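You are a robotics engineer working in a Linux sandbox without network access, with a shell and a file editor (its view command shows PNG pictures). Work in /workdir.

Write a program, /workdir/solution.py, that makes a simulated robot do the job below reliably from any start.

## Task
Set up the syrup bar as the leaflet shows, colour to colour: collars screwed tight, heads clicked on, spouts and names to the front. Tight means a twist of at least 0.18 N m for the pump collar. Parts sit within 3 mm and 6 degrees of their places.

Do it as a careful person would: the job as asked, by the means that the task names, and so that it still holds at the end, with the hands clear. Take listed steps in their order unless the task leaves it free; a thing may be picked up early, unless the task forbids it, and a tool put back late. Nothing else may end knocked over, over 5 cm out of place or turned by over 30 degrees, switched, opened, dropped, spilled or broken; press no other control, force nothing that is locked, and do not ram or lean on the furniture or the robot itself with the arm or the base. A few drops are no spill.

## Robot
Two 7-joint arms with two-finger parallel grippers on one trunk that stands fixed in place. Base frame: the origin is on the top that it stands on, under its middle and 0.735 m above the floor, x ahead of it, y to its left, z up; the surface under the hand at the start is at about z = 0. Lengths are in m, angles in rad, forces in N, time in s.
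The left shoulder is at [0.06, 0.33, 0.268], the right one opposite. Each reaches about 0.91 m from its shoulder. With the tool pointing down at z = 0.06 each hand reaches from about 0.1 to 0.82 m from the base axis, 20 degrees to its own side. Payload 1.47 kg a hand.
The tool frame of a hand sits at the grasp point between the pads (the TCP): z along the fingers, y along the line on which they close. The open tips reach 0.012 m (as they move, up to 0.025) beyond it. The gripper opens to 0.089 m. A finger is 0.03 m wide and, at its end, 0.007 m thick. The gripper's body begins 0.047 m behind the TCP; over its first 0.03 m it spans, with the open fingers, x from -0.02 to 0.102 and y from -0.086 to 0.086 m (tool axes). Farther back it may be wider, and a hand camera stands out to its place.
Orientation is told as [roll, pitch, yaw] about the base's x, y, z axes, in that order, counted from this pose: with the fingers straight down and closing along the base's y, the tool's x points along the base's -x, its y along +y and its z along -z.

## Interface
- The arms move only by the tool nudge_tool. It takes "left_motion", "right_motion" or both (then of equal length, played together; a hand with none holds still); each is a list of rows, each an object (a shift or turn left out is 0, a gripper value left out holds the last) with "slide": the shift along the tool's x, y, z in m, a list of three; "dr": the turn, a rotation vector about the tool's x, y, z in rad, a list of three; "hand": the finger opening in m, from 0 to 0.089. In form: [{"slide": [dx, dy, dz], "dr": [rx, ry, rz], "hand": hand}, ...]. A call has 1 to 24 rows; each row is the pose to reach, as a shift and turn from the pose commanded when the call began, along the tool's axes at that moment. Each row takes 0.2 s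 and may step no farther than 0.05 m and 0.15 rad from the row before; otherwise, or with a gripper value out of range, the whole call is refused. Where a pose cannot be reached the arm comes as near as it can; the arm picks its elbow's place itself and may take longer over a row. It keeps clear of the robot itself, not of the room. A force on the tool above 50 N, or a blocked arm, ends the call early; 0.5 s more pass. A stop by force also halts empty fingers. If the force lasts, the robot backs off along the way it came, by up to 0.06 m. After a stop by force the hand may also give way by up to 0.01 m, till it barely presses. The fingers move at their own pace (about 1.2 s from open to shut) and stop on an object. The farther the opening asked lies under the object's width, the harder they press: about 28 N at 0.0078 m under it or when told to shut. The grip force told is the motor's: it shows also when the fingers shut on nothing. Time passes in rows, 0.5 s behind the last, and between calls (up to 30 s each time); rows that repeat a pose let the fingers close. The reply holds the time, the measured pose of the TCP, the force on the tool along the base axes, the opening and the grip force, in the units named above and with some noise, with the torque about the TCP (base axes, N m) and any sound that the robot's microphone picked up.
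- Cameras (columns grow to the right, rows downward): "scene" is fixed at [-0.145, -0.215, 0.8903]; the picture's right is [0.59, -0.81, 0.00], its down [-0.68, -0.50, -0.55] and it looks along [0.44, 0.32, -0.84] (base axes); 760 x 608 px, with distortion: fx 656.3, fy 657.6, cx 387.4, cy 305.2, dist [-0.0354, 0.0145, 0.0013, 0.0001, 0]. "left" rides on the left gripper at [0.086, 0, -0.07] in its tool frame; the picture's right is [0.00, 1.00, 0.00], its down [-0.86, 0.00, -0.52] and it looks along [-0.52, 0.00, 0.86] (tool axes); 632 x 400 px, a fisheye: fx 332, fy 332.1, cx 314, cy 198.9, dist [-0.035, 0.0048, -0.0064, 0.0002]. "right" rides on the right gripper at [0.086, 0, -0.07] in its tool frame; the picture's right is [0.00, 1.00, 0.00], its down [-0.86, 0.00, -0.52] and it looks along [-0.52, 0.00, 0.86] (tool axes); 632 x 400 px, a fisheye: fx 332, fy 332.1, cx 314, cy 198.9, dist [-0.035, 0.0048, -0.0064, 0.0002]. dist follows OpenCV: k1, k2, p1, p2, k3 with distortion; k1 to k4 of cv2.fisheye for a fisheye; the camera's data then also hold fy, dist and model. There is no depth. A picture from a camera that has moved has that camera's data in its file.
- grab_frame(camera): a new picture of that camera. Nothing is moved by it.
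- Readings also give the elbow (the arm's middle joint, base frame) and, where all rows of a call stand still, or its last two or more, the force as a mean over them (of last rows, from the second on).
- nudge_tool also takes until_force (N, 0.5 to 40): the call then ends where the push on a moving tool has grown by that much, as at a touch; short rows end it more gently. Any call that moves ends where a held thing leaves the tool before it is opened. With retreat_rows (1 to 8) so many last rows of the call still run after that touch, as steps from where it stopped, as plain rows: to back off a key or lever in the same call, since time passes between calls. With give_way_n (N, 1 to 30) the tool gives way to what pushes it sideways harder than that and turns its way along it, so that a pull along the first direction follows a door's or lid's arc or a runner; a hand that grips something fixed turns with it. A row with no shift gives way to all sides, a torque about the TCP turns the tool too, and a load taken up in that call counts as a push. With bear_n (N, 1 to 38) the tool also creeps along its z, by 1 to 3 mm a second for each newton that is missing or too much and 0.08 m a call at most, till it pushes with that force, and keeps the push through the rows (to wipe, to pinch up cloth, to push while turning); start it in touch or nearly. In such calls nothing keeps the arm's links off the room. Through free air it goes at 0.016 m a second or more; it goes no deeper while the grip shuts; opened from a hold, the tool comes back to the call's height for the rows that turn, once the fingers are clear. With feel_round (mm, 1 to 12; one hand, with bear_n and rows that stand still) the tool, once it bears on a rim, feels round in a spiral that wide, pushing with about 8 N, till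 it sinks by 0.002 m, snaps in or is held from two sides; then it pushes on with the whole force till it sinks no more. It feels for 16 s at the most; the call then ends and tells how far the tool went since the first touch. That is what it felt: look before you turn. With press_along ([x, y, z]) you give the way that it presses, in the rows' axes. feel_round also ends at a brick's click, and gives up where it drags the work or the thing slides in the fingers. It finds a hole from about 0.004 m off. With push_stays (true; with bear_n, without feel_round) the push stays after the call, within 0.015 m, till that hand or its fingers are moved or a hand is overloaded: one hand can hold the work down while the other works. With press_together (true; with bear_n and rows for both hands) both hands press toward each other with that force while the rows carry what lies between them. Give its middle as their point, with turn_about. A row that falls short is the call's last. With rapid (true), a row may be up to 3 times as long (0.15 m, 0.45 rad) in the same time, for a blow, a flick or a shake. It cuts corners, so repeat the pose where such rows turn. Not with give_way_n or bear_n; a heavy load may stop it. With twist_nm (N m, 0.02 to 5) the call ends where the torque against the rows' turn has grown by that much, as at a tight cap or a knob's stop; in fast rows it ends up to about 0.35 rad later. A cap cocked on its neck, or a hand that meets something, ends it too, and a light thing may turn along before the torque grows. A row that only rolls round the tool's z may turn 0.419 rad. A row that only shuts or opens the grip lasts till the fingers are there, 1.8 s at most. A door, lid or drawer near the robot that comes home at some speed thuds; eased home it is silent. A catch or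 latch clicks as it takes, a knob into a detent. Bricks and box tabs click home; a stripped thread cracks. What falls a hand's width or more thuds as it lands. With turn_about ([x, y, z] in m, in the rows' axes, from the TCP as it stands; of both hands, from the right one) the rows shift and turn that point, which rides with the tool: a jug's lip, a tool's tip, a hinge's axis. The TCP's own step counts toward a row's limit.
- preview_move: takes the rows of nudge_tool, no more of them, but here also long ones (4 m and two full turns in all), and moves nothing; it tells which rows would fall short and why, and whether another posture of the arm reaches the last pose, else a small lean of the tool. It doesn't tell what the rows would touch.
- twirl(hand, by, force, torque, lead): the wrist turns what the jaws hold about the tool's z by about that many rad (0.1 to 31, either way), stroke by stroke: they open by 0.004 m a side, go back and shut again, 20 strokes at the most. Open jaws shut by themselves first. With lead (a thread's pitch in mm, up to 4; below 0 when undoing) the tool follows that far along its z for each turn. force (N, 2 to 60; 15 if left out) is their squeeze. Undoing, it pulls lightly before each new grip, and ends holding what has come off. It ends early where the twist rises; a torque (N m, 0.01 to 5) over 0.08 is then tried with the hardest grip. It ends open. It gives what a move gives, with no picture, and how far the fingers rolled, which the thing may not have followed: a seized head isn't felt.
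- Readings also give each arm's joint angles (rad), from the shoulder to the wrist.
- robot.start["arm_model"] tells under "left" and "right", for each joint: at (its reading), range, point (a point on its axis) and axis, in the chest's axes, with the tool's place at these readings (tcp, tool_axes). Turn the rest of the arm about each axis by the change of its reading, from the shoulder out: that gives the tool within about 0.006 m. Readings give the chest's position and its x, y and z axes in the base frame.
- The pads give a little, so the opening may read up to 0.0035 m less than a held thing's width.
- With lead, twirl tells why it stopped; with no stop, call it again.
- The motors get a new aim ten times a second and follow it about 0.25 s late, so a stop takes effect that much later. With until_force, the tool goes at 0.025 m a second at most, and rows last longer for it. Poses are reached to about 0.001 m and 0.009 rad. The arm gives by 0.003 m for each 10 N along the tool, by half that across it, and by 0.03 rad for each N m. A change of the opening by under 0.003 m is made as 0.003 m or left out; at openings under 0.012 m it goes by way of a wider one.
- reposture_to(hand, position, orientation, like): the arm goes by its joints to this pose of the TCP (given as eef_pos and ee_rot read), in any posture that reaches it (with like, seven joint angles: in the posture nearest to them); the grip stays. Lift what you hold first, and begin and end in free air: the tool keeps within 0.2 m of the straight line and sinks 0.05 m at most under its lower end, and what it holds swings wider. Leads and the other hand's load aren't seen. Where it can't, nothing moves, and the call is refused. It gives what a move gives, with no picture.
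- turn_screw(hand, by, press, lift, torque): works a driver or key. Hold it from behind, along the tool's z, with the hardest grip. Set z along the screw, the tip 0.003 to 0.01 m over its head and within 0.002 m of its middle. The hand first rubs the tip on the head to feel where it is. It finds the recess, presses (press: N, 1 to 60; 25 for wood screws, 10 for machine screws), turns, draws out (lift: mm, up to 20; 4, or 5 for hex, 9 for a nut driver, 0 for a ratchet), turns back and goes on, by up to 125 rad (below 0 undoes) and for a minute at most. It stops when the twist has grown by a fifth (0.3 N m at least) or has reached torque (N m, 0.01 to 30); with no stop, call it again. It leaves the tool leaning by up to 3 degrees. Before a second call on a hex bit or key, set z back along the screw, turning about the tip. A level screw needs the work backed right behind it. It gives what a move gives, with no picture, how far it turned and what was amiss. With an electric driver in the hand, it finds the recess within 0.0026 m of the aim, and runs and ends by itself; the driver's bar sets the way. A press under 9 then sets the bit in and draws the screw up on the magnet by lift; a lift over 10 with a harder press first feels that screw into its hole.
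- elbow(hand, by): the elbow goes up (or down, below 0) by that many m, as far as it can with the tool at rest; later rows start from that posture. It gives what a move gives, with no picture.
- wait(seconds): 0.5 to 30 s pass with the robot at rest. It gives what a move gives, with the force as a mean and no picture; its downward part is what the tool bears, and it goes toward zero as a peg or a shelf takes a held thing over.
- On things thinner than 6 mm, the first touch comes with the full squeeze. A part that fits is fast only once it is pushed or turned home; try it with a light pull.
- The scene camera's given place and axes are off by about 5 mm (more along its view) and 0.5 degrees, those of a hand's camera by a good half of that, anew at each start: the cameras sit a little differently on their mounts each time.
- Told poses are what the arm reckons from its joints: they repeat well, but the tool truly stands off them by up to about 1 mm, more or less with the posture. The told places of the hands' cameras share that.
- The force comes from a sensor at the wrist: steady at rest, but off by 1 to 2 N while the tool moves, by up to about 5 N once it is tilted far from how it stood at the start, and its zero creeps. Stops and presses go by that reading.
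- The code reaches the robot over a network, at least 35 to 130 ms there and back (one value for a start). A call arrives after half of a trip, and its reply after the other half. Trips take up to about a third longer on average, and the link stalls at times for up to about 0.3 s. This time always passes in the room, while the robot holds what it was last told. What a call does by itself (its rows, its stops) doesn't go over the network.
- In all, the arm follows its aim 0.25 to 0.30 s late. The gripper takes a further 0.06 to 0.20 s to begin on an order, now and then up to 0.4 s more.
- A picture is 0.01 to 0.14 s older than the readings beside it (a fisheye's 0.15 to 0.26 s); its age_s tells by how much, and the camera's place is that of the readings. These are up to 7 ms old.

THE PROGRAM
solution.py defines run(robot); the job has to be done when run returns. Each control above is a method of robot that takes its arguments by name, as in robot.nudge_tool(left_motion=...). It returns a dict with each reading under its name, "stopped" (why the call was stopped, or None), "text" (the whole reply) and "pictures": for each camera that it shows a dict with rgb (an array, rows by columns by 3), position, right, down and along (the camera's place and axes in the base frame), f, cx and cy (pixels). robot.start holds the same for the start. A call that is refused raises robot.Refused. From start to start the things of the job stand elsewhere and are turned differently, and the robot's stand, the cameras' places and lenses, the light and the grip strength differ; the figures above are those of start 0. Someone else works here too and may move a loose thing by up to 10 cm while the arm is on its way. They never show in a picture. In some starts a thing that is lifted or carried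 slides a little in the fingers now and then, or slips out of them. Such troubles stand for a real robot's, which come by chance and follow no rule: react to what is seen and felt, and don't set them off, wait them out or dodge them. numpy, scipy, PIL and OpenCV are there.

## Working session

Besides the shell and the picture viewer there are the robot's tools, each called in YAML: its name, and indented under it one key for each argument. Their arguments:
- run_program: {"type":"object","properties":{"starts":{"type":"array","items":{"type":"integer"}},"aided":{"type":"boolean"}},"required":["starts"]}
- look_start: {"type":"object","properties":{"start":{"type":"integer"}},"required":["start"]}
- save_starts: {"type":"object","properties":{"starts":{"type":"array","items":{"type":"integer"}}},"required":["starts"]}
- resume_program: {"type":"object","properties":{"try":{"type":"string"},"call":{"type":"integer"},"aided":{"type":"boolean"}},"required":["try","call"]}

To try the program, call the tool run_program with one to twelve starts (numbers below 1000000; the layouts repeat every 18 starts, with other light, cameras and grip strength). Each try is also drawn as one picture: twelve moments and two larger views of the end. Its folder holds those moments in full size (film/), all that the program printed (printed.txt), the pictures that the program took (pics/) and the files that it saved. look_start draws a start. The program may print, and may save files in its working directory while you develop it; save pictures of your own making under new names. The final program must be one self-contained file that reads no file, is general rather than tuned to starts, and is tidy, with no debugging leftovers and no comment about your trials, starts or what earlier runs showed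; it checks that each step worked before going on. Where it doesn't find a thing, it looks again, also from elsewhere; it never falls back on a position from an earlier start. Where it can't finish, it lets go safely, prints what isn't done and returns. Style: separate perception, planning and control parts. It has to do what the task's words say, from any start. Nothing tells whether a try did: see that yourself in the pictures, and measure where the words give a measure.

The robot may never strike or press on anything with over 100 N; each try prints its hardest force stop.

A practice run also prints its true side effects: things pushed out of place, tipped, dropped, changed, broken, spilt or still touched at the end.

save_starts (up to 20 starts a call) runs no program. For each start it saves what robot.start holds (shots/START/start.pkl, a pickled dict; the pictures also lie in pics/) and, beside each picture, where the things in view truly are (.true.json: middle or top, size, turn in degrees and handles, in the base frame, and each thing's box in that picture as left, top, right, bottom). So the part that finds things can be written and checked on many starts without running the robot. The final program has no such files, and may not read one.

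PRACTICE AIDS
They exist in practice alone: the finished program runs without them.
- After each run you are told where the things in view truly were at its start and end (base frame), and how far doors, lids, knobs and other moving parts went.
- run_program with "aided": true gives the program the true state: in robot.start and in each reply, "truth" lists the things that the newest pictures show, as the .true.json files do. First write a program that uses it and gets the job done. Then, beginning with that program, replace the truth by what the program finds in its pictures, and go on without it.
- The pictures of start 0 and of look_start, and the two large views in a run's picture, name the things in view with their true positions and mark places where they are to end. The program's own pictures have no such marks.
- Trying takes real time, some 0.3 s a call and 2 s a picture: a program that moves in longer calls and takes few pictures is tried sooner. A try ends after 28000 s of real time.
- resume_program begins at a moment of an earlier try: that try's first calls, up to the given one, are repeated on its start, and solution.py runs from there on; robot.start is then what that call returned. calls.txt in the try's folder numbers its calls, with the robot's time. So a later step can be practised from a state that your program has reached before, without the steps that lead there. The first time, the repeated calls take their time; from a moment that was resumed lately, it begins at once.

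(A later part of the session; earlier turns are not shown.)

```bash
cd /workdir && cat src/e_scene.py
```

```text
# ======================================================================================
# Perception: what is known about the room
# ======================================================================================

def turns(count, period, origin=(0, 0, 0)):
    return [flat_pose(0, 0, k * period / count) @ pose_of(origin) for k in range(count)]


def facing_robot(pose):
    return pose @ flat_pose(0, 0, np.pi * (pose[:3, 1] @ pose[:3, 3] < 0))


# How things stand before they are picked up, in the order in which they are looked for.
RESTS = {'caddy': turns(72, 2 * np.pi, (0, -POCKET_Y, 0)), 'bottle': turns(6, np.pi / 2),
         'card': turns(18, np.pi, HOLDER_FLOOR * UP), 'head': turns(24, 2 * np.pi),
         'pump': turns(1, 0, RACK_TOP * UP), 'collar': turns(1, 0)}
# How parts come to lie when they have fallen: turns about their z, then about x, then about y (degrees).
FALLS = {'bottle': [(0, 90, 0), (0, 65, 0), (0, 115, 0), (0, 30, 0), (0, 180, 0)],
         'pump': [(0, tilt, 0) for tilt in (85, 102, 65, 40, 125)],
         'collar': [(0, 90, 0), (0, 40, 0)],
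         'head': [(0, 180, 0), (77, 83, 0), (-77, 83, 0)],
         'card': [(0, 90, 0), (0, 65, 0), (0, 90, 25), (0, 25, 0), (0, 90, 65)]}
ANY_WAY = (0.006, 0.006, 0.006, 0.15, 0.15, 0.15)
ON_ITS_FOOT = (0.006, 0.006, 0, 0, 0, 0.15)
NEARLY_KNOWN = (0.003, 0.003, 0, 0, 0, 0.08)
IN_ITS_ROW = (0.003, 0.003, 0, 0, 0, 0)
IN_THE_CADDY = (0.003, 0.003, 0, 0, 0, 0.02)
ON_ITS_SEAT = (0.002, 0.002, 0.003, 0, 0, 0.15)
HELD_FAST = (0.0006, 0.0005, 0.0005, 0, 0, 0)
SLID_DOWN = (0.0006, 0.0005, 0.002, 0, 0.01, 0)
SLIPPED = (0.003, 0.0005, 0.003, 0.005, 0.1, 0)
TWISTING = {'head': 0.05, 'card': 0.01}     # how far these may turn between the pads unnoticed
# The share of a held part's outline that its hand's camera should confirm; clear parts have fainter edges.
CLARITY = {'bottle': 0.66, 'pump': 0.66, 'collar': 0.83, 'head': 0.83, 'card': 0.83}
RECOGNISED, STILL_THERE = 0.4, 0.28      # the shares of an outline that have to show


class Scene:
    """The things in the room. Those that are not found, or are in a hand, have no pose."""

    def __init__(self):
        self.leaflet, self.caddy, self.rack, self.holder = map(Thing, ('leaflet', 'caddy', 'rack', 'holder'))
        self.walls = {facing: Thing('wall') for facing in (0, np.pi / 2, -np.pi / 2)}
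        self.parts = {kind: {colour: Thing(kind, colour) for colour in COLOURS} for kind in SEAT_HEIGHTS}
        self.loose = [self.caddy] + [part for kind in list(RESTS)[1:] for part in self.parts[kind].values()]
        self.fixtures = [self.leaflet, self.rack, self.holder, *self.walls.values()]
        self.stands = {'pump': self.rack, 'card': self.holder}
        self.last_seen = {}
        self.upset = set()  # parts that may have fallen over
        self.homes = {}     # where things stood before a hand slid them
        self.snags = []     # tool poses on the way to which the present step has gone wrong

    @property
    def things(self):
        return self.loose + self.fixtures + self.snags

    def others(self, thing):
        return [each for each in self.things if each is not thing]

    def supports(self, part):
        return [self.parts[kind][part.colour] for kind in BENEATH[part.kind]] or [self.caddy]

    def seat(self, part):
        """Where a part belongs: squared to the caddy, and in line with the parts beneath it."""
        seat, beneath = seat_of(part.kind, part.colour, self.caddy.pose), self.supports(part)[0]
        if beneath is not self.caddy:
            seat[:2, 3] = beneath.pose[:2, 3]
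        return seat

    def is_seated(self, thing):
        return self.caddy.pose is not None and is_at_seat(thing, self.caddy.pose)

    def lose(self, *things):
        for thing in things:
            if thing.pose is not None:
                self.last_seen[thing], thing.pose = thing.pose, None

    def missing(self):
        return [thing for thing in self.loose if thing.pose is None]

    def find_room(self, views):
        if self.leaflet.pose is None:
            anchors = itertools.product(np.arange(0.38, 0.63, 0.08), np.arange(-0.2, 0.3, 0.08),
                                        np.radians(np.arange(-114, -65, 4)))
            poses = [flat_pose(*anchor) for anchor in anchors]
            self.leaflet.pose = best_match(self.leaflet, views, [], poses, 0.048)[1]
        if self.leaflet.pose is not None:
            hand_views = [view for view in views if view.fisheye]
            adjust([self.leaflet], hand_views, [], (0.02, 0.02, 0, 0, 0, 0.1), reaches=(8, 4))
        for facing, wall in self.walls.items():
            wall.pose = find_wall(views, [self.leaflet], facing)

    def free_cells(self):
        """The cells of the table on which a thing that is not yet found may stand."""
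        cells = np.insert(TABLE_GRID[1::3, 1::3], 2, 0.015, axis=2)
        solid = [thing for thing in self.things if thing not in self.stands.values()]
        free = ((obstacles_of(solid).distance(cells) > 0.004)
                & (obstacles_of(self.walls.values()).distance(cells) > 0.02)
                & (gaps_between(cells, 0, FEET) > 0) & (cells[..., 0] > 0))
        return free.repeat(3, 0).repeat(3, 1)

    def find(self, thing, views, least=RECOGNISED):
        """Looks for a thing all over the table, where it was last seen and where it belongs."""
        thing.pose, best, rests = None, (0.0, None), RESTS[thing.kind]
        if thing is self.caddy and thing in self.last_seen:     # once filled, it looks alike both ways round
            rests = [rest for rest in rests if rest[:3, 0] @ self.last_seen[thing][:3, 0] > 0]
        spots = list(guesses(thing, views, self.things, rests, self.free_cells()))
        if thing in self.last_seen:
            spots.append([self.last_seen[thing]])
            if self.caddy.pose is not None:
                spots.append([seat_of(thing.kind, thing.colour, self.caddy.pose)])
        for poses in spots:
            thing.pose = best_match(thing, views, self.things, poses, 0.016)[1]
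            if thing.pose is not None:
                adjust([thing], views, self.things, ON_ITS_FOOT, reaches=(5, 3, 2))
                share, seen = support(thing, views, self.things)
                thing.score = share, seen  #D
                if share > least and seen > 0.5 and share * seen / (seen + 1) > best[0]:
                    best = share * seen / (seen + 1), thing.pose
        thing.pose = best[1]
        if thing.pose is not None:
            self.follow_up(thing)

    def follow_up(self, thing):
        """Places what goes with a thing that has been found: its stand, its load, or what it hides beneath it."""
        if thing.kind in self.stands:
            self.place_stand(thing.kind)
        if thing is self.caddy and thing in self.last_seen:
            for part in self.loose:
                if is_at_seat(part, self.last_seen[thing]):
                    part.pose = thing.pose @ inverse(self.last_seen[thing]) @ part.pose
        for beneath in self.supports(thing) if self.is_seated(thing) else ():
            if beneath.pose is None:
                beneath.pose = self.last_seen.get(beneath)

    def landing_spots(self, part, views):
        """Yields the points, near the table or near something on it, at which a fallen part may lie."""
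        heights = np.array([0.005, 0.02, 0.035, 0.055, 0.09, 0.115, 0.135, 0.175])
        cells = np.array([np.insert(TABLE_GRID[1::3, 1::3], 2, height, axis=2) for height in heights])
        bearers = obstacles_of(thing for thing in self.things if thing.kind not in ('wall', 'leaflet'))
        allowed = ((np.minimum(bearers.distance(cells), cells[..., 2]) < length(part.solids[0].half) + 0.01)
                   & (obstacles_of(self.walls.values()).distance(cells) > 0)
                   & (gaps_between(cells, 0, MAST_BALLS) > 0) & (cells[..., 0] > -0.03))
        return blobs(part, views, self.things, heights, allowed.repeat(3, 1).repeat(3, 2))

    def recognise(self, part, spot, views):
        """Finds a part near a spot, however it lies, in close views from several sides."""
        heights = np.arange(max(spot[2] - 0.04, 0.002), spot[2] + 0.04, 0.006)
        spot = next(blobs(part, views, self.things, heights, length(TABLE_GRID - spot[:2]) < 0.05), spot)
        falls = [pose_of(turn=Rotation.from_euler('zxy', fall, degrees=True).as_matrix()) for fall in FALLS[part.kind]]
        rests = [RESTS[part.kind][0]] + [raised(fall, -carry(fall, part.corners)[:, 2].min()) for fall in falls]
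        middle, best = part.solids[0].frame[:3, 3], (RECOGNISED, None)
        for rest, (slack, weight) in itertools.product(rests, ((ON_ITS_FOOT, 1.0), (ANY_WAY, 0.9))):
            poses = [turn @ rest for turn in turns(36, 2 * np.pi)]
            poses = [shifted(pose, (spot - carry(pose, middle)) * np.sign(slack[:3])) for pose in poses]
            part.pose = best_match(part, views, self.things, poses, 0.024)[1]
            if part.pose is not None:
                adjust([part], views, self.things, slack, reaches=(12, 9, 6, 4, 3, 2), pivot=pose_of(spot))
                share, seen = support(part, views, self.things)
                DBG.tried(part, share, seen)  #D
                if weight * share * seen / (seen + 0.2) > best[0]:
                    best = weight * share * seen / (seen + 0.2), part.pose
        part.pose = best[1]
        part.score = best[0]  #D
        if part.pose is not None:
            self.read_mark(part, views)

    def read_mark(self, part, views):
        """Settles which way round a card or a collar is; where the views don't tell, it stays as believed."""
        if part.kind in MARKS:
            poses = [part.pose] + [part.pose @ flip for flip in MARKS[part.kind].flips]
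            DBG.say('marks', part, np.round([pattern(part, pose, views, self.things) for pose in poses], 2))  #D
            part.pose = max(poses, key=lambda pose: pattern(part, pose, views, self.things))

    def read_spout(self, head, view):
        """Looks all round a head for its spout."""
        poses = [head.pose @ turn for turn in turns(120, 2 * np.pi)]
        head.pose = poses[evidence(head, poses, view, self.things).argmax()]

    def place_stand(self, kind):
        """The rack and the holder stand under their rows of three. Cards face the robot, square to their row."""
        stand = self.stands[kind]
        row = [part for part in self.parts[kind].values()
               if part.pose is not None and np.allclose(part.pose[2], RESTS[kind][0][2], atol=0.001)]
        spots = np.array([part.pose[:2, 3] for part in row])
        if len(row) == 3 and abs(cdist(spots, spots).max() - 2 * PITCH[kind]) < 0.015:
            along = np.linalg.svd(spots - spots.mean(0))[2][0]
            stand.pose = facing_robot(flat_pose(*spots.mean(0), np.arctan2(along[1], along[0])))
        for card in row if kind == 'card' else ():
            in_row = stand.pose is not None and abs((inverse(stand.pose) @ card.pose)[1, 3]) < 0.008
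            card.pose = pose_of(card.pose[:3, 3], stand.pose[:3, :3]) if in_row else facing_robot(card.pose)

    def survey(self, views, mounts):
        """Finds what is missing, then fits all things and the cameras' mounts together; twice over."""
        for least in (0.7 * RECOGNISED, RECOGNISED):
            for thing in self.loose:
                if thing.pose is None or support(thing, views, self.things)[0] < 0.5:
                    self.find(thing, views, least)
            adjust([thing for thing in self.loose if thing.pose is not None], views, self.things, ON_ITS_FOOT, mounts)
            for kind in self.stands:
                self.place_stand(kind)

    def refit(self, body, views, slack=None):
        """Fits things that stand together to close views; tells whether the newest view still shows them."""
        before = [thing.pose for thing in body]
        slack = slack or (IN_ITS_ROW if body[0].kind == 'card' else NEARLY_KNOWN)
        adjust(body, views, self.things, slack, reaches=(9, 6, 4, 3, 2, 2), pivot=pose_of(body[0].pose[:3, 3]))
        if body[0].kind == 'head' and self.is_seated(body[0]):
            self.read_spout(body[0], views[-1])
            adjust(body, views, self.things, slack, pivot=pose_of(body[0].pose[:3, 3]))
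        shares, seen = np.array([support(thing, views[-1:], self.things) for thing in body]).T
        DBG.fit(body, views, shares, seen)  #D
        if seen.max() > 0.25 and shares @ seen > STILL_THERE * seen.sum():
            return True
        for thing, pose in zip(body, before):
            thing.pose = pose
        return seen.max() <= 0.25

    def follow_rack(self, view):
        """Finds the rack anew if the view shows that it has been pushed."""
        if self.rack.pose is None or not self.gone([self.rack], [view]):
            return
        things = self.others(self.rack)
        poses = [self.rack.pose @ flat_pose(0, 0, angle) for angle in np.linspace(-0.5, 0.5, 11)]
        match = Thing('rack', pose=best_match(self.rack, [view], things, poses, 0.048)[1])
        if match.pose is not None:
            adjust([match], [view], things, ON_ITS_FOOT)
            share, seen = support(match, [view], things)
            if share > 0.5 and seen > 0.8:
                DBG.say('rack followed', (inverse(self.rack.pose) @ match.pose)[:2, 3].round(3), share)  #D
                self.homes.setdefault(self.rack, self.rack.pose)
                self.rack.pose = match.pose

    def fit_slot(self, card, view):
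        """Refines the caddy's pose by the slot of this card alone."""
        seat = self.seat(card)
        slot = Thing('slot', pose=seat)
        adjust([slot], [view], [], IN_THE_CADDY, reaches=(8, 6, 4, 3, 2), pivot=seat)
        DBG.say('   slot', ((inverse(seat) @ slot.pose)[:2, 3] * 1000).round(1))  #D
        self.caddy.pose = levelled(slot.pose @ inverse(seat) @ self.caddy.pose)

    def gone(self, things, views):
        """Those of the things that the views should show well and don't."""
        lost = []
        for thing in things:
            before = thing.pose
            adjust([thing], views, self.things, NEARLY_KNOWN, reaches=(6, 3))
            share, seen = support(thing, views, self.things)
            thing.pose = before
            if seen > 0.6 and share < 0.5 * STILL_THERE:
                lost.append(thing)
        return lost

    def fit_held(self, part, pads, views, slack, twisting):
        slack = slack[:5] + (twisting * TWISTING.get(part.kind, 0),)
        adjust([part], views, self.things, slack, reaches=(4, 3, 2, 2), pivot=pads)

    def confirm_held(self, hold, tool, view, slid):
        """The share of the outline that the hand's view confirms for a part slid down about this far; and the part."""
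        part = Thing(hold.part.kind, hold.part.colour, raised(tool @ hold.in_hand, -slid), held=True)
        self.fit_held(part, tool @ hold.pads(), [view], SLID_DOWN if slid else HELD_FAST, 1)
        outline = Outline(part, part.pose, view, scenery_for(part, view, self.things))
        ends = np.abs(outline.normals[:, 0]) < 0.85       # the edges along the fingers stay when it slips
        if ends.sum() < 20:                               # too much is hidden to tell
            return 0.0 if slid else hold.agreement, part
        miss, clear = outline.edges(3)
        return np.mean(((np.abs(miss) < 1.8) & (clear > 0.3))[ends]), part

    def track_held(self, hold, tool, view):
        """Refines a held part's pose, also where it has plainly slid down; returns how well the view confirms it."""
        agreement, part = self.confirm_held(hold, tool, view, 0)
        if hold.doubts(agreement) and part.kind != 'pump':      # from one side, a pump's swing looks like a slide
            slides = [self.confirm_held(hold, tool, view, slid) for slid in np.arange(0.003, 0.019, 0.002)]
            plain = [each for each in slides if each[0] > CLARITY[part.kind] + 0.02]
            agreement, part = max(plain, key=lambda each: each[0], default=(agreement, part))
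            DBG.say('   slid', np.round([each[0] for each in slides], 2))  #D
        DBG.fit([part], [view], [agreement], [0], 'held')  #D
        view.robot_solids = view.robot_solids + part.placed()
        hold.in_hand = inverse(tool) @ part.pose
        return agreement

    def locate_held(self, hold, tool, views):
        """Finds a part anew that may have slid, swung and twisted between the pads; tells whether it is seen."""
        part, pads = Thing(hold.part.kind, hold.part.colour, held=True), tool @ hold.pads()
        twists = np.linspace(-1, 1, 5) if part.kind in TWISTING else [0]
        best = STILL_THERE, None
        for slid, spans in ((0, (0.008,)), (0.01, (0.02, 0.008))):
            part.pose = shifted(tool @ hold.in_hand, slid * tool[:3, 2])
            for span in spans:
                slips = [pads @ pose_of(turn=(0, 30 * span * swing, 15 * span * twist)) @ inverse(pads) @ part.pose
                         for swing in np.linspace(-1, 1, int(1000 * span) + 1) for twist in twists]
                match = best_match(part, views, self.things, slips, span, tool[:3, [0, 2]].T)[1]
                part.pose = part.pose if match is None else match
            for _ in range(2):
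                self.fit_held(part, pads, views, SLIPPED, 5)
            best = max(best, (support(part, views, self.things)[0], part.pose), key=lambda each: each[0])
        part.pose = best[1]
        if part.pose is None:
            return False
        DBG.fit([part], views, *[support(part, [view], self.things)[:1] for view in (views[0], views[-1])], 'shown')  #D
        if hold.part in self.upset and part.kind == 'card':
            self.read_mark(part, views)
        hold.in_hand = inverse(tool) @ part.pose
        return True
```

```bash
cd /workdir && cat src/g_control.py src/c_arm.py
```

```text
# ======================================================================================
# Control: the moves of one arm, and pictures
# ======================================================================================

class Trouble(Exception):
    """A step did not go as it should."""


class Arm:
    """One arm with its latest readings, its camera's mount and what it holds."""

    def __init__(self, robot, side):
        self.robot, self.side = robot, side
        self.mount = np.eye(4)      # the camera's true pose in the frame of its told pose
        self.hold = None
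        self.way_out = None         # the pose to go back to before rising, if the hand came in on a slant
        self.read(robot.start)

    def read(self, reply):
        position, angles, self.joints, self.force, self.gap = (
            np.array(reply[f'{self.side}_{name}'], float)
            for name in ('eef_pos', 'ee_rot', 'joint angles', 'wrist_force', 'finger_gap'))
        self.pose = pose_of(position, Rotation.from_euler('xyz', angles).as_matrix() @ TOOL_DOWN)
        DBG.reply(reply)  #D
        return reply

    def call(self, control, **arguments):
        try:
            return self.read(control(**arguments))
        except self.robot.Refused as refusal:
            raise Trouble(f'a move of the {self.side} arm was refused: {refusal}') from refusal

    def nudge(self, rows, **options):
        return self.call(self.robot.nudge_tool, **{f'{self.side}_motion': rows}, **options)

    def move(self, target, step=0.03, **options):
        """Goes straight to a tool pose; returns why it stopped early, if it did."""
        change = inverse(self.pose) @ target
        slide, turn = change[:3, 3], turn_of(change)
        count = int(min(max(length(slide) / step, length(turn) / min(10 * step, 0.1)) + 1, 24))
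        return self.nudge([{'slide': (share * slide).tolist(), 'dr': (share * turn).tolist()}
                           for share in np.arange(1, count + 1) / count], **options)['stopped']

    def go(self, target, **options):
        """A move that has to arrive."""
        stopped = self.move(target, **options)
        if stopped or apart(self.pose, target) > 0.008:
            raise Trouble(f'the {self.side} hand did not get through: {stopped or "out of reach"}')

    def push(self, shift):
        """Shifts the commanded pose along the base axes, whatever the tool bears on; returns the reply."""
        count = int(length(shift) / 0.02 + 1)
        return self.nudge([{'slide': (share * shift @ self.pose[:3, :3]).tolist()}
                           for share in np.arange(1, count + 1) / count])

    def press(self, idle, most, lowest):
        """Presses down step by step, giving way sideways, until a force or a height is reached or something snaps.

        Returns the shift of the commanded pose, and whether it snapped.
        """
        pushed, snapped = np.zeros(3), False
        while not snapped and (self.force - idle)[2] < most and self.pose[2, 3] > lowest and pushed[2] > -0.06:
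            force = self.force - idle
            step = 0.00025 * force * [1, 1, 0] - (0.003 if force[2] < most - 27 else 0.0012) * UP
            reply = self.push(step)
            pushed, snapped = pushed + step, 'snap' in str(reply.get('heard'))
            if reply['stopped']:
                break
        return pushed, snapped

    def feel_down(self):
        """Bears down with what the hand holds, and circles until that sinks into its seat."""
        self.nudge([{}] * 3, bear_n=6, feel_round=2.5, press_along=(-UP @ self.pose[:3, :3]).tolist())

    def grip(self, opening):
        self.nudge([{'hand': float(opening)}])

    def reposture(self, posture):
        """Goes to a posture by the joints; tells whether the robot took the order."""
        tool = tool_at(self.side, posture)
        angles = Rotation.from_matrix(tool[:3, :3] @ TOOL_DOWN).as_euler('xyz')
        try:
            reply = self.read(self.robot.reposture_to(
                hand=self.side, position=tool[:3, 3].tolist(), orientation=angles.tolist(), like=posture.tolist()))
        except self.robot.Refused:
            DBG.say('REFUSED', self.side, self.joints, posture.round(2))  #D
            return False
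        if reply['stopped']:
            raise Trouble(f'the {self.side} arm was stopped: {reply["stopped"]}')
        return True

    def follow(self, postures):
        """Passes through postures. Where the robot finds no way by itself, it is led by shorter steps."""
        for posture in postures:
            for between in np.linspace(self.joints, posture, 5)[1:]:
                if self.reposture(posture):
                    break
                if not self.reposture(between):
                    self.go(tool_at(self.side, between))

    def twirl(self, **options):
        return self.call(self.robot.twirl, hand=self.side, **options)

    def rest(self):
        """Stands still for a moment; returns the mean force on the tool."""
        self.call(self.robot.wait, seconds=0.5)
        return self.force

    def riding(self):
        """Balls that cover the fingers and what they hold."""
        return finger_balls(self.gap) + (load_balls(self.hold.part, self.hold.in_hand) if self.hold else [])

    def still_holds(self):
        """The held part still stops the fingers, if only with a thinner place."""
        return self.gap > self.hold.grip.squeeze + 0.002

    def is_low(self):
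        return headroom(self.pose, self.riding()) > 0.004

    def back_out(self):
        way_out, self.way_out = self.way_out, None
        if way_out is not None:
            self.move(way_out, step=0.006)

    def rise(self):
        self.back_out()
        if self.is_low():
            self.go(raised(self.pose, headroom(self.pose, self.riding())))

    def release(self, thing):
        self.grip((self.hold.grip if self.hold else GRIPS[thing.kind]).opening)
        self.hold = None
        self.move(raised(self.pose, 0.03), step=0.01)


class Hold:
    """A part in a hand."""

    def __init__(self, part, grip, in_hand, way_back=None):
        self.part, self.grip, self.in_hand, self.way_back = part, grip, in_hand, way_back
        self.agreement = CLARITY[part.kind]     # how well the hand's camera shows it while it has not slipped
        self.in_doubt = False
        self.misses = 0

    def doubts(self, agreement):
        return agreement < 0.7 * self.agreement

    def pads(self):
        """The pose between the pads, in the tool's frame, with y on the closing line and z along the part."""
        along = (self.in_hand @ pose_of(turn=self.grip.end))[:3, 2]
        return pose_of(self.grip.pad, (0, np.arctan2(along[0], along[2]), 0))


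def view_from(picture, camera, arms):
    """A view from a picture that was taken with the arms as they stand."""
    solids = body_solids({side: arm.joints for side, arm in arms.items()},
                         {side: arm.gap for side, arm in arms.items()}, camera)
    DBG.picture(picture, camera, arms)  #D
    if camera not in arms:
        return View(picture, np.eye(4), solids)
    arm = arms[camera]
    fingertips = Thing('fingertips', pose=arm.pose) if arm.gap > WIDE_OPEN - 0.001 else None
    return View(picture, arm.mount, solids, fingertips)


# ======================================================================================
# The robot's body: kinematics, and balls that cover it
# ======================================================================================

SIDES = ('left', 'right')
MIRROR = {'left': -1, 'right': 1}
SHOULDER = {'left': np.array([0.06, 0.33, 0.268]), 'right': np.array([0.06, -0.33, 0.268])}
LINK_STEPS = np.array([[0, 0, 0], [0, 0, 0], [0, 0, 0.293], [0.0525, 0, 0], [-0.0775, 0, 0.3425],
                       [0, 0, 0], [-0.076, 0, 0.097], [0, 0, 0.1498]])
JOINT_RANGE = np.array([[-3.054, -2.02, -3.054, -0.05, -3.054, -1.658, -3.054],
                        [3.054, 2.06, 3.054, 3.159, 3.054, 3.107, 3.054]])
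JOINT_SPARE = np.array([[0.2, 0.05, 0.2, 0.65, 0.2, 0.1, 0.2], [0.2, 0.05, 0.2, 0.03, 0.2, 0.1, 0.2]])
TOOL = 8
WIDE_OPEN = 0.089
CAMERA_AXIS = np.array([-0.52, 0, 0.86])     # in the tool's frame

# link, x, y, z, radius
LINK_BALLS = np.array([
    (0, 0, 0, -.245, .06), (0, 0, 0, -.19, .055), (0, 0, 0, -.14, .052),
    (1, 0, 0, -.09, .05), (1, 0, 0, -.04, .05), (1, 0, 0, 0, .052), (1, 0, .035, 0, .052),
    (2, 0, .08, 0, .056), (2, 0, .08, .06, .048), (2, 0, .06, .115, .052), (2, 0, 0, .125, .052),
    (2, 0, 0, .17, .05),
    (3, 0, 0, -.07, .05), (3, .005, 0, -.02, .05), (3, .0525, .005, 0, .05), (3, .0525, -.04, 0, .048),
    (4, 0, -.085, 0, .052), (4, -.03, -.085, .045, .045), (4, -.06, -.075, .085, .048),
    (4, -.0775, 0, .1, .05), (4, -.0775, -.03, .09, .05), (4, -.0775, 0, .16, .048),
    (5, 0, 0, -.14, .046), (5, 0, -.04, -.11, .03), (5, 0, -.075, -.075, .028), (5, 0, -.075, 0, .04),
    (5, 0, -.075, -.04, .03),
    (6, 0, -.025, 0, .042), (6, 0, .015, 0, .046), (6, -.076, 0, -.015, .046), (6, -.076, 0, .035, .044),
    (6, -.076, 0, .075, .042),
    (8, 0, 0, -.066, .023), (8, 0, 0, -.098, .031), (8, 0, .048, -.165, .012), (8, .055, 0, -.108, .012),
    *[(8, x, sign * y, z, radius) for sign in (-1, 1)
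      for x, y, z, radius in ((0, .03, -.066, .023), (0, .022, -.098, .031), (0, .008, -.135, .04),
                              (-.043, .01, -.091, .016), (-.043, .01, -.108, .016), (.091, .006, -.083, .021))]])
MAST_BALLS = np.array([(0, 0, .025, .052), (.04, 0, .075, .035), (-.05, 0, .075, .035), (-.125, .01, .8, .075)]
                      + [(-.16 * t, 0, .09 + .63 * t, .028) for t in np.linspace(0, 1, 16)])
FEET = np.array([(0, 0, 0, 0.06)] + [(*SHOULDER[side][:2], 0, 0.07) for side in SIDES])


def joint_turn(axis, angles):
    """Rotation matrices about y (axis 1) or z (axis 2)."""
    a, b = (2, 0) if axis == 1 else (0, 1)
    turn = np.zeros(np.shape(angles) + (3, 3))
    turn[..., axis, axis] = 1
    turn[..., a, a] = turn[..., b, b] = np.cos(angles)
    turn[..., b, a] = np.sin(angles)
    turn[..., a, b] = -turn[..., b, a]
    return turn


def link_frames(side, joints):
    """Origins and axes of the base, the seven links and the tool, for any array of postures."""
    joints = np.asarray(joints, float)
    origins = [np.broadcast_to(SHOULDER[side], joints.shape[:-1] + (3,))]
    axes = [np.broadcast_to(np.eye(3), joints.shape[:-1] + (3, 3))]
    for i in range(7):
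        origins.append(origins[-1] + axes[-1] @ LINK_STEPS[i])
        axes.append(axes[-1] @ (joint_turn(1, joints[..., i]) if i % 2
                                else joint_turn(2, MIRROR[side] * joints[..., i])))
    origins.append(origins[-1] + axes[-1] @ LINK_STEPS[7])
    axes.append(axes[-1] * [-1, -1, 1])
    return np.stack(origins, -2), np.stack(axes, -3)


def tool_at(side, joints):
    origins, axes = link_frames(side, joints)
    return pose_of(origins[TOOL], axes[TOOL])


def postures_for(side, tools):
    """Joint angles for tool poses, with the elbow up and in the arm's plane, and which of them are valid."""
    tools = np.asarray(tools)
    wrist = tools[:, :3, 3] - (LINK_STEPS[6, 2] + LINK_STEPS[7, 2]) * tools[:, :3, 2] - SHOULDER[side]
    heading, out, high = np.arctan2(wrist[:, 1], wrist[:, 0]), length(wrist[:, :2]) + LINK_STEPS[6, 0], wrist[:, 2]
    upper, fore = LINK_STEPS[2] + LINK_STEPS[3], LINK_STEPS[4]
    span = np.hypot(out, high)

    def lean(link, other, sign):
        cosine = (link @ link + span ** 2 - other @ other) / (2 * length(link) * span)
        return np.arctan2(out, high) + sign * np.arccos(np.clip(cosine, -1, 0.999)) - np.arctan2(link[0], link[2])

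    shoulder, elbow, zero = lean(upper, fore, -1), lean(fore, upper, 1), 0 * span
    roll = heading - np.arctan2(tools[:, 0, 1], -tools[:, 1, 1])
    joints = np.column_stack([MIRROR[side] * heading, shoulder, zero, elbow - shoulder, zero, np.pi - elbow,
                              MIRROR[side] * roll])
    for _ in range(12):
        origins, axes = link_frames(side, joints)
        miss = np.hstack([tools[:, :3, 3] - origins[:, TOOL],
                          turn_of(tools[:, :3, :3] @ axes[:, TOOL].transpose(0, 2, 1))])
        hinges = np.stack([axes[:, i + 1, :, 1] if i % 2 else MIRROR[side] * axes[:, i + 1, :, 2] * (i != 2)
                           for i in range(7)], 1)
        effect = np.dstack([np.cross(hinges, origins[:, TOOL:] - origins[:, 1:TOOL]), hinges])
        damped = effect.transpose(0, 2, 1) @ effect + 1e-5 * np.eye(6)
        step = (effect @ np.linalg.solve(damped, miss[..., None]))[..., 0]
        joints += step / np.maximum(1, np.abs(step).max(1, keepdims=True) / 0.4)
    joints[:, 6] = wrap(joints[:, 6])
    return joints, in_range(joints) & (length(miss) < 1e-3)


def in_range(joints):
    return np.all((joints > JOINT_RANGE[0] + JOINT_SPARE[0]) & (joints < JOINT_RANGE[1] - JOINT_SPARE[1]), axis=1)


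def fingertip(gap):
    """How far the fingers reach beyond the tool's origin."""
    return np.interp(gap, [0, 0.037, 0.052, 0.07, WIDE_OPEN], [0.025, 0.0245, 0.0225, 0.0185, 0.012])


def finger_solids(gap):
    """The fingers and their knuckles in the tool's frame."""
    tip = fingertip(gap)
    return [block('finger', width, thick, tip - back, tip - front, (0, sign * (gap / 2 + inset + thick / 2)))
            for sign in (-1, 1)
            for width, inset, thick, back, front in ((0.03, 0, 0.008, 0.045, 0), (0.02, 0.002, 0.013, 0.06, 0.022),
                                                     (0.024, 0.002, 0.032, 0.09, 0.052))]


def arm_balls(side, joints, extra=()):
    """Middles and radii of the balls that cover an arm, and of extra ones that ride on its tool."""
    balls = np.vstack([LINK_BALLS, *[(TOOL, *ball) for ball in extra]])
    balls[balls[:, 0] < TOOL, 2] *= MIRROR[side]
    origins, axes = link_frames(side, joints)
    links = balls[:, 0].astype(int)
    return origins[..., links, :] + (axes[..., links, :, :] @ balls[:, 1:4, None])[..., 0], balls[:, 4]


def body_solids(postures, gaps, camera):
    """The robot as solids with their poses, as far as it can hide things from a camera."""
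    placed = [(disc(None, 2 * r, -r, r), pose_of(at)) for *at, r in MAST_BALLS]
    for side in SIDES:
        middles, radii = arm_balls(side, postures[side])
        placed += [(disc(None, 2 * r, -r, r), pose_of(at)) for at, r, link in zip(middles, radii, LINK_BALLS[:, 0])
                   if side != camera or link < 6]
        placed += [(solid, tool_at(side, postures[side])) for solid in finger_solids(gaps[side])]
    return placed
```

```bash
cd /workdir && cat src/h_hands.py
```

```text
# ======================================================================================
# Control: both arms getting about, looking and handling things
# ======================================================================================

# Where the hands look round from: side, the tool's x, y, z, and the direction from it to its camera.
LOOKOUTS = (('left', 0.36, 0.2, 0.4, 0.0), ('right', 0.36, -0.2, 0.4, 0.0), ('left', 0.3, 0.25, 0.38, -1.6),
            ('left', 0.33, 0.33, 0.36, -2.1), ('left', 0.36, 0.45, 0.38, 0.3), ('left', 0.24, 0.42, 0.36, 1.6),
            ('left', 0.3, 0.1, 0.28, -0.6), ('right', 0.3, -0.25, 0.36, -1.3), ('right', 0.25, -0.1, 0.3, 2.8),
            ('right', 0.3, 0.05, 0.36, 1.4), ('right', 0.33, 0.05, 0.28, 0.2))
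# Tries at a seat: towards the hand's camera, along the closing line, and about the upright.
AIMS = ((0, 0, 0), (0, 0, 0), (0.0015, 0, 0), (-0.0015, 0, 0), (0, 0.0015, 0.044), (0, -0.0015, -0.044))
GUARD = 9               # N; ends a move that should touch nothing
BOTTLE_WEIGHT = 1.2     # N, at the least
STEM_FORCE = 18         # N, at the most, to slide a head on to its stem
CLICK_FORCE = 42        # N, at the most, to click it home
CADDY_RELIEF = 11       # N taken off the caddy's weight to slide it; it is too heavy to be lifted
TWIST = 0.25            # N m; the task asks for 0.18
THREAD_PITCH = 3        # mm


class Hands:
    """The two arms at work in a scene, which they keep up to date."""

    def __init__(self, robot, scene):
        self.robot, self.scene = robot, scene
        self.arms = {side: Arm(robot, side) for side in SIDES}
        self.errand = None      # the side and the tool pose that the last travel was for

    # ---- getting about

    def now(self):
        return {side: arm.joints for side, arm in self.arms.items()}

    def busy(self):
        return next((arm for arm in self.arms.values() if arm.hold), None)

    def travel(self, arm, postures):
        """Goes to the last of the postures, with the other arm clear of all of them."""
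        self.errand = arm.side, tool_at(arm.side, postures[0])
        for each in self.arms.values():
            each.rise()
        paths = plan_travel(arm.side, postures, self.scene.things, arm.riding(), self.now())
        if paths is None:
            raise Trouble(f'the {arm.side} arm has no clear way')
        self.arms[other(arm.side)].follow(paths[0])
        arm.follow(paths[1])

    def sidestep(self, arm, distances):
        idle = self.arms[other(arm.side)]
        tool = plan_sidestep(arm.side, arm.pose, self.scene.things, arm.riding(), idle.joints, distances)
        DBG.say('sidestep', ((tool - arm.pose)[:3, 3] * 1000).round())  #D
        arm.move(tool, step=0.006, until_force=GUARD)

    def recover(self):
        """Brings the hands up, holding nothing but a part that is still on its way."""
        if self.errand:
            self.scene.snags.append(Thing('snag', *self.errand))
        for arm in self.arms.values():
            arm.rest()
            if arm.hold and arm.hold.part.pose is not None:
                arm.hold = None
            elif arm.hold and not arm.still_holds():
                self.scene.upset.add(arm.hold.part)
                arm.hold = None
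            if not arm.hold and arm.is_low():
                arm.grip(min(arm.gap + 0.015, WIDE_OPEN))
        for _, arm in itertools.product(range(3), self.arms.values()):
            try:
                arm.rise()
            except Trouble:
                self.sidestep(arm, (0.025, 0.05))

    # ---- looking

    def look(self, arm):
        arm.rest()
        reply = self.robot.grab_frame(camera=arm.side)
        DBG.reply(reply)  #D
        view = view_from(reply['pictures'][arm.side], arm.side, self.arms)
        self.scene.follow_rack(view)
        return view

    def look_from(self, side, x, y, z, bearing, lean=0.0):
        """The view from a high place, in a list that is empty if the hand can't go there."""
        arm, things = self.arms[side], self.scene.things
        for each in self.arms.values():
            each.rise()
        postures, price = Space(side, things, arm.riding()).rate([[tool_down(x, y, z, bearing + np.pi, lean)]])
        if np.isinf(price[0]) or not plan_travel(side, postures[0], things, arm.riding(), self.now()):
            return []
        self.travel(arm, postures[0])
        return [self.look(arm)]

    def survey(self):
        scene = self.scene
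        views = [view_from(picture, camera, self.arms) for camera, picture in self.robot.start['pictures'].items()]
        scene.find_room(views)
        for arm in self.arms.values():
            arm.go(raised(arm.pose, max(0.36 - arm.pose[2, 3], 0.01)))
        for lookout in LOOKOUTS:
            views += self.look_from(*lookout)
            scene.find_room(views)
        views = [view for view in views if view.fisheye]
        scene.survey(views, [arm.mount for arm in self.arms.values()])
        scene.find_room(views)
        DBG.survey(self)  #D

    def look_round(self, part, spot):
        """Close views of a spot from three sides, from high enough to clear the part that may be there."""
        things, fingers, views = self.scene.things, finger_balls(WIDE_OPEN), []
        low = spot[2] + 0.06 + np.ptp(part.corners, axis=0).max() / 2
        places = list(itertools.product((0, 0.06, 0.14), (0, 0.06), (0, -0.5, 0.5)))
        for bearing in np.pi + np.array([-2.1, 0, 2.1]):
            tools = [tool_down(*spot[:2], low + up, bearing + turn + np.pi) @ pose_of((back, 0, 0))
                     for up, back, turn in places]
            ways = sorted(reaches(tools, things, fingers), key=lambda way: way.price + 0.1 * way.choice)
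            way = next((way for way in ways if has_room(way, things, fingers, self.now())), None)
            if way:
                arm = self.arms[way.side]
                self.travel(arm, way.postures)
                arm.grip(WIDE_OPEN)
                arm.move(tools[way.choice], step=0.02, until_force=GUARD)
                views.append(self.look(arm))
        return views

    def search(self):
        """Looks round until nothing is missing, beginning where it was last seen."""
        scene, views = self.scene, []
        held = [arm.hold.part for arm in self.arms.values() if arm.hold]
        lost = [thing for thing in scene.missing() if thing not in held]
        near = next((scene.last_seen[thing][:2, 3] for thing in lost if thing in scene.last_seen), np.zeros(2))
        for lookout in sorted(LOOKOUTS, key=lambda lookout: length(lookout[1:3] - near)):
            if not lost:
                return
            views += self.look_from(*lookout)
            for thing in lost if len(views) > 1 else ():
                if thing not in scene.upset:
                    scene.find(thing, views, RECOGNISED + 0.15 * (len(views) < 5))
                    DBG.found(thing)  #D
            lost = [thing for thing in lost if thing.pose is None]
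        if lost and not held:
            self.search_fallen(views)

    def search_fallen(self, views):
        """Takes a close look at the spots where the views show the colours of missing parts."""
        scene = self.scene
        scene.lose(*scene.gone([thing for thing in scene.loose if thing.pose is not None], views))
        for part in scene.missing() if scene.caddy.pose is not None else ():
            for spot in scene.landing_spots(part, views):
                DBG.say('spot', part, spot.round(3), round(part.score, 2))  #D
                scene.recognise(part, spot, self.look_round(part, spot))
                DBG.found(part)  #D
                if part.pose is not None:
                    scene.upset.add(part)
                    break

    def inspect(self, arm, body, views):
        """Adds a view, and refits what the hand holds and the things that it is about to meet."""
        scene, hold, view = self.scene, arm.hold, self.look(arm)
        views.append(view)
        if hold:
            if not arm.still_holds():
                raise Trouble(f'the {hold.part} has left the fingers')
            if hold.doubts(scene.track_held(hold, arm.pose, view)):
                hold.in_doubt = True
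                raise Trouble(f'the {hold.part} seems to have slipped in the fingers')
        near = [thing for thing in scene.loose if thing.pose is not None and thing not in body
                and not scene.is_seated(thing) and length((thing.pose - arm.pose)[:2, 3]) < 0.25]
        lost = scene.gone(near, [view]) + ([] if not body or scene.refit(body, views) else body)
        if lost:
            scene.lose(*lost)
            raise Trouble('not where it was: ' + names(lost))
        return view

    def show(self, arm):
        """Holds a part out for the other hand's camera, to see from two sides how it lies in the fingers."""
        hold, helper, towards = arm.hold, self.arms[other(arm.side)], MIRROR[arm.side]
        helper.grip(WIDE_OPEN)
        lean = np.clip(upright_lean(hold.in_hand), -0.55, 0.55)
        self.look_from(arm.side, 0.28, -0.08 * towards, 0.38, 0.7 * towards, lean)
        views = self.look_from(helper.side, 0.28, 0.11 * towards, 0.38, np.pi / 2 * towards, -0.6) + [self.look(arm)]
        self.locate(arm, views)
        hold.agreement = min(self.scene.track_held(hold, arm.pose, views[-1]), 0.75 * hold.agreement)
        hold.in_doubt = False

    def locate(self, arm, views):
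        if not arm.still_holds() or not self.scene.locate_held(arm.hold, arm.pose, views):
            arm.hold.misses += 1
            raise Trouble(f'the {arm.hold.part} is not seen in the fingers')

    # ---- handling

    def take(self, transfer, beside=()):
        """Closes a hand on a thing, looking at it, and at the things beside it, again on the way down."""
        thing, grip, grasp = transfer.thing, transfer.grip, transfer.grasp
        arm, fingers, views = self.arms[transfer.pick.side], finger_balls(grip.opening), []
        body = [thing, *beside] if thing in self.scene.loose else []
        if abs(arm.gap - grip.opening) > 0.003:
            arm.rise()
            arm.grip(grip.opening)
        self.travel(arm, transfer.pick.postures)
        sunk = carry(thing.pose, thing.corners)[:, 2].max() - (thing.pose @ grasp)[2, 3] + fingertip(grip.opening)
        near = (backed(grasp, grip.run_in), 0) if grip.run_in else (grasp, sunk + 0.015)
        for move, (aim, height), step, force in ((arm.go, near, 0.02, GUARD), (arm.move, (grasp, 0), 0.003, 5)):
            self.inspect(arm, body, views)
            if not reaches([thing.pose @ grasp], self.scene.others(thing), fingers, None, [arm.side], grip.run_in):
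                raise Trouble(f'there is no room for the hand at the {thing}')
            arm.way_out = arm.pose if grip.run_in else None
            move(raised(thing.pose @ aim, height), step=step, until_force=force)
        self.inspect(arm, body, views)
        if apart(arm.pose, thing.pose @ grasp) > 0.004:
            raise Trouble(f'the {thing} is not between the fingers')
        arm.grip(grip.squeeze)
        DBG.note('took', thing, arm)  #D
        if abs(arm.gap - grip.width) > 0.003:
            raise Trouble(f'the fingers did not close on the {thing}')
        return arm

    def pick(self, transfer):
        part, arm = transfer.thing, self.take(transfer)
        in_hand = gripped(part.kind, transfer.grip, inverse(arm.pose) @ part.pose, transfer.grasp)
        arm.hold = Hold(part, transfer.grip, in_hand, transfer.put and (transfer.pick.postures, arm.pose))
        axis = part.pose[:3, 2]
        self.scene.lose(part)
        arm.back_out()
        if part in self.scene.upset and part.kind == 'pump' and axis[2] > 0.7:      # its tube may stick in a hole
            arm.move(shifted(arm.pose, GRIPS['pump'].entry * axis), step=0.006, until_force=GUARD)
        arm.go(raised(arm.pose, 0.03), step=0.006)
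        if part in self.scene.upset:        # it may lie against or under something
            self.sidestep(arm, (0, 0.03, 0.06, 0.12))
        arm.rise()
        DBG.picked(arm)  #D
        return arm

    def pass_on(self, giver):
        """Hands a part to the other hand, which takes it by another end; returns that arm."""
        scene, hold, part, taker = self.scene, giver.hold, giver.hold.part, self.arms[other(giver.side)]
        meeting = plan_pass(part, hold.grip, hold.in_hand, scene.seat(part), scene.things, giver.side, self.now())
        if meeting is None:
            hold.misses += 1
            raise Trouble(f'the other hand cannot take the {part} as it is held')
        taker.rise()
        taker.grip(meeting.grip.opening)
        self.travel(giver, meeting.postures[giver.side][:1])
        space = Space(taker.side, scene.things, taker.riding(), giver.joints, giver.riding())
        path = space.path(taker.joints, meeting.postures[taker.side][-1])
        if path is None:
            raise Trouble(f'the {taker.side} arm has no clear way')
        taker.follow(path)
        empty, opening = taker, meeting.grip.opening
        try:
            self.close_in(giver, taker, meeting)
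            taker.hold, giver.hold = Hold(part, meeting.grip, inverse(taker.pose) @ giver.pose @ hold.in_hand), None
            taker.hold.in_doubt = True
            empty, opening = giver, hold.grip.opening
        finally:
            empty.grip(opening)
            empty.move(backed(empty.pose, STAND_OFF), step=0.008)
        return taker

    def close_in(self, giver, taker, meeting):
        """Brings the fingers of one hand round the part in the other, and shuts them."""
        hold, views = giver.hold, [self.look(giver)]
        for back, step in ((0.045, 0.015), (0, 0.003)):
            views.append(self.look(taker))
            self.locate(giver, views)
            goal = giver.pose @ hold.in_hand @ meeting.grasp
            ours, theirs = hand_balls(meeting.grip, meeting.grasp), hand_balls(hold.grip, inverse(hold.in_hand))
            room = gaps_between(ours[:, :3], ours[:, 3], theirs).min()
            if length(turn_of(inverse(goal) @ taker.pose)) > 0.5 or room < -0.001:
                raise Trouble(f'the {hold.part} lies otherwise in the fingers than it seemed')
            taker.go(backed(goal, back), step=step, until_force=6)
        taker.grip(meeting.grip.squeeze)
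        DBG.note('passed', hold.part, taker)  #D
        if abs(taker.gap - meeting.grip.width) > 0.003:
            hold.misses += 1
            raise Trouble(f'the other hand did not close on the {hold.part}')

    def put_back(self, arm):
        """Sets the held part down where this hand took it from, or else on a free spot."""
        hold = arm.hold
        way = hold.way_back or plan_set_down(hold.part, hold.in_hand, arm.gap, self.scene.things, arm.side)
        if way is None:
            raise Trouble(f'there is no room to set the {hold.part} down')
        postures, tool = way
        self.travel(arm, postures)
        arm.go(raised(tool, arm.pose[2, 3] - tool[2, 3]))
        if not arm.move(raised(tool, 0.025), step=0.01, until_force=5):
            arm.move(raised(tool, -0.02), step=0.002, until_force=4)
        arm.release(hold.part)

    def set_aside(self, transfer, goal):
        arm = self.pick(transfer)
        arm.hold.way_back = transfer.put.postures, tool_at(arm.side, transfer.put.postures[0])
        self.scene.last_seen[transfer.thing] = goal
        self.put_back(arm)

    def put(self, arm):
        """Sets the held part on its seat, and keeps hold of it."""
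        scene, hold, part, views = self.scene, arm.hold, arm.hold.part, []
        grip, supports = GRIPS[part.kind], scene.supports(part)
        if hold.in_doubt:
            self.show(arm)
        way = plan_put(part, hold.in_hand, scene.seat(part), scene.things, arm.side, self.now())
        if way is None:
            hold.misses, hold.grip = hold.misses + 1, hold.grip._replace(fits=())
            raise Trouble(f'the {part} cannot be brought to its place as it is held')

        def aim_at(forward=0, sideways=0, yaw=0):
            tool = scene.seat(part) @ flat_pose(0, 0, grip.fits[way.choice] + yaw) @ inverse(hold.in_hand)
            return shifted(tool, level_axes(tool)[:, :2] @ (forward, sideways))

        self.travel(arm, way.postures)
        self.inspect(arm, supports, views)
        above = raised(aim_at(), grip.entry + 0.008)
        if arm.move(above, step=0.02, until_force=GUARD) or apart(arm.pose, above) > 0.008:
            hold.misses += 3
            raise Trouble(f'something is in the way of the {part}')
        for offset in AIMS[:None if hold.misses else 2]:
            view = self.inspect(arm, supports, views[:1])
            if part.kind == 'card':
                scene.fit_slot(part, view)
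            if self.lower(arm, aim_at(*offset)):
                part.pose = raised(scene.seat(part) @ flat_pose(0, 0, grip.fits[way.choice]), grip.proud)
                return
        hold.misses, hold.in_doubt = hold.misses + 1, True
        raise Trouble(f'the {part} does not go in')

    def lower(self, arm, aim):
        """One try at a seat; tells whether the held part went in. If not, the hand is above the seat again."""
        part, idle, pushed = arm.hold.part, arm.force, np.zeros(3)
        grip = GRIPS[part.kind]
        deep_enough = aim[2, 3] + grip.proud + grip.spare
        arm.go(raised(aim, grip.entry + 0.004), step=0.002)
        DBG.note('over', part, arm)  #D
        stopped = grip.entry > 0.04 and arm.move(raised(aim, 0.03), step=0.004, until_force=grip.force)
        stopped = stopped or arm.move(raised(aim, -0.005 - 0.0006 * grip.force), step=0.0015, until_force=grip.force)
        DBG.note(f'down {(arm.pose - aim)[2, 3] * 1000:.1f} {bool(stopped)}', part, arm)  #D
        if stopped and arm.still_holds() and deep_enough <= arm.pose[2, 3] < aim[2, 3] + 0.03:
            if part.kind == 'head':
                pushed, _ = arm.press(idle, STEM_FORCE, deep_enough - grip.spare / 2)
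            else:
                arm.feel_down()
            DBG.note(f'felt {(arm.pose - aim)[2, 3] * 1000:.1f}', part, arm)  #D
        if not arm.still_holds():
            raise Trouble(f'the {part} has left the fingers')
        reached = arm.pose
        if stopped and reached[2, 3] < deep_enough:
            return True
        arm.push(-pushed * UP)
        arm.go(raised(reached, aim[2, 3] + grip.entry + 0.008 - reached[2, 3]), step=0.01)
        if part.kind in ('pump', 'collar', 'head') and (idle - arm.rest())[2] > BOTTLE_WEIGHT:
            DBG.note('STUCK', part, arm)  #D
            arm.move(reached, step=0.002, until_force=grip.force)       # it is on, and has lifted the bottle
            return True
        return False

    def drag(self, transfer, goal):
        """Takes hold of a thing and slides or turns it to the goal without lifting it."""
        scene, thing = self.scene, transfer.thing
        self.travel(self.arms[transfer.pick.side], np.vstack([transfer.put.postures, transfer.pick.postures]))
        start, arm = thing.pose, self.take(transfer)
        scene.homes.setdefault(thing, thing.pose)
        in_hand = inverse(arm.pose) @ thing.pose
        feel = {'bear_n': CADDY_RELIEF, 'press_along': [0, 0, -1]} if thing is scene.caddy else {'until_force': 15}
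        arm.move(shifted(goal, (thing.pose - start)[:3, 3]) @ inverse(in_hand), step=0.003, **feel)
        thing.pose = levelled(arm.pose @ in_hand, start[2, 3])
        DBG.note(f'dragged {goal[:2, 3].round(3)} {np.degrees(yaw_of(goal)):.0f}', thing, arm)  #D
        arm.release(thing)
        return arm

    def tighten(self, collar, arm):
        """Screws a collar down, with the hand that holds it if that holds it well and can turn there."""
        scene = self.scene
        if arm and (apart(arm.pose @ arm.hold.in_hand, collar.pose) > 0.004
                    or not can_twirl(arm.side, arm.joints, scene.others(collar), self.now()[other(arm.side)])):
            arm.release(collar)
            arm = None
        if arm is None:
            transfer = plan_twirl(collar, scene.things, self.now())
            if transfer is None:
                raise Trouble(f'no hand can turn the {collar}')
            arm = self.take(transfer, scene.supports(collar))
        reply = arm.twirl(by=20, force=20, torque=TWIST, lead=THREAD_PITCH)
        DBG.note(f'twirl {reply["stopped"]} {reply.get("fingers rolled")} {reply.get("heard")}', collar, arm)  #D
        arm.release(collar)
        if 'torque asked' not in str(reply['stopped']):
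            raise Trouble(f'the {collar} did not come tight')
        collar.pose = scene.seat(collar)
        return arm

    def click(self, head):
        """Presses a head home with the shut fingertips."""
        way, home = plan_press(self.scene.seat(head), self.scene.others(head), self.now())
        if way is None:
            raise Trouble(f'no hand can press the {head}')
        arm = self.arms[way.side]
        arm.rise()
        arm.grip(0)
        self.travel(arm, way.postures)
        arm.go(raised(home, 0.016), step=0.01, until_force=GUARD)
        idle = arm.rest()
        arm.move(home, step=0.0015, until_force=4)
        pushed, snapped = arm.press(idle, CLICK_FORCE, home[2, 3] - 0.004)
        clicked = snapped or abs(arm.pose[2, 3] - home[2, 3]) < 0.0015 and (arm.force - idle)[2] > CLICK_FORCE
        DBG.note(f'press {(arm.pose - home)[2, 3] * 1000:.1f} {snapped}', head, arm)  #D
        arm.push(0.012 * UP - pushed)
        arm.grip(0.07)
        if not clicked:
            raise Trouble(f'the {head} did not click')
        head.pose = self.scene.seat(head)
        return arm
```

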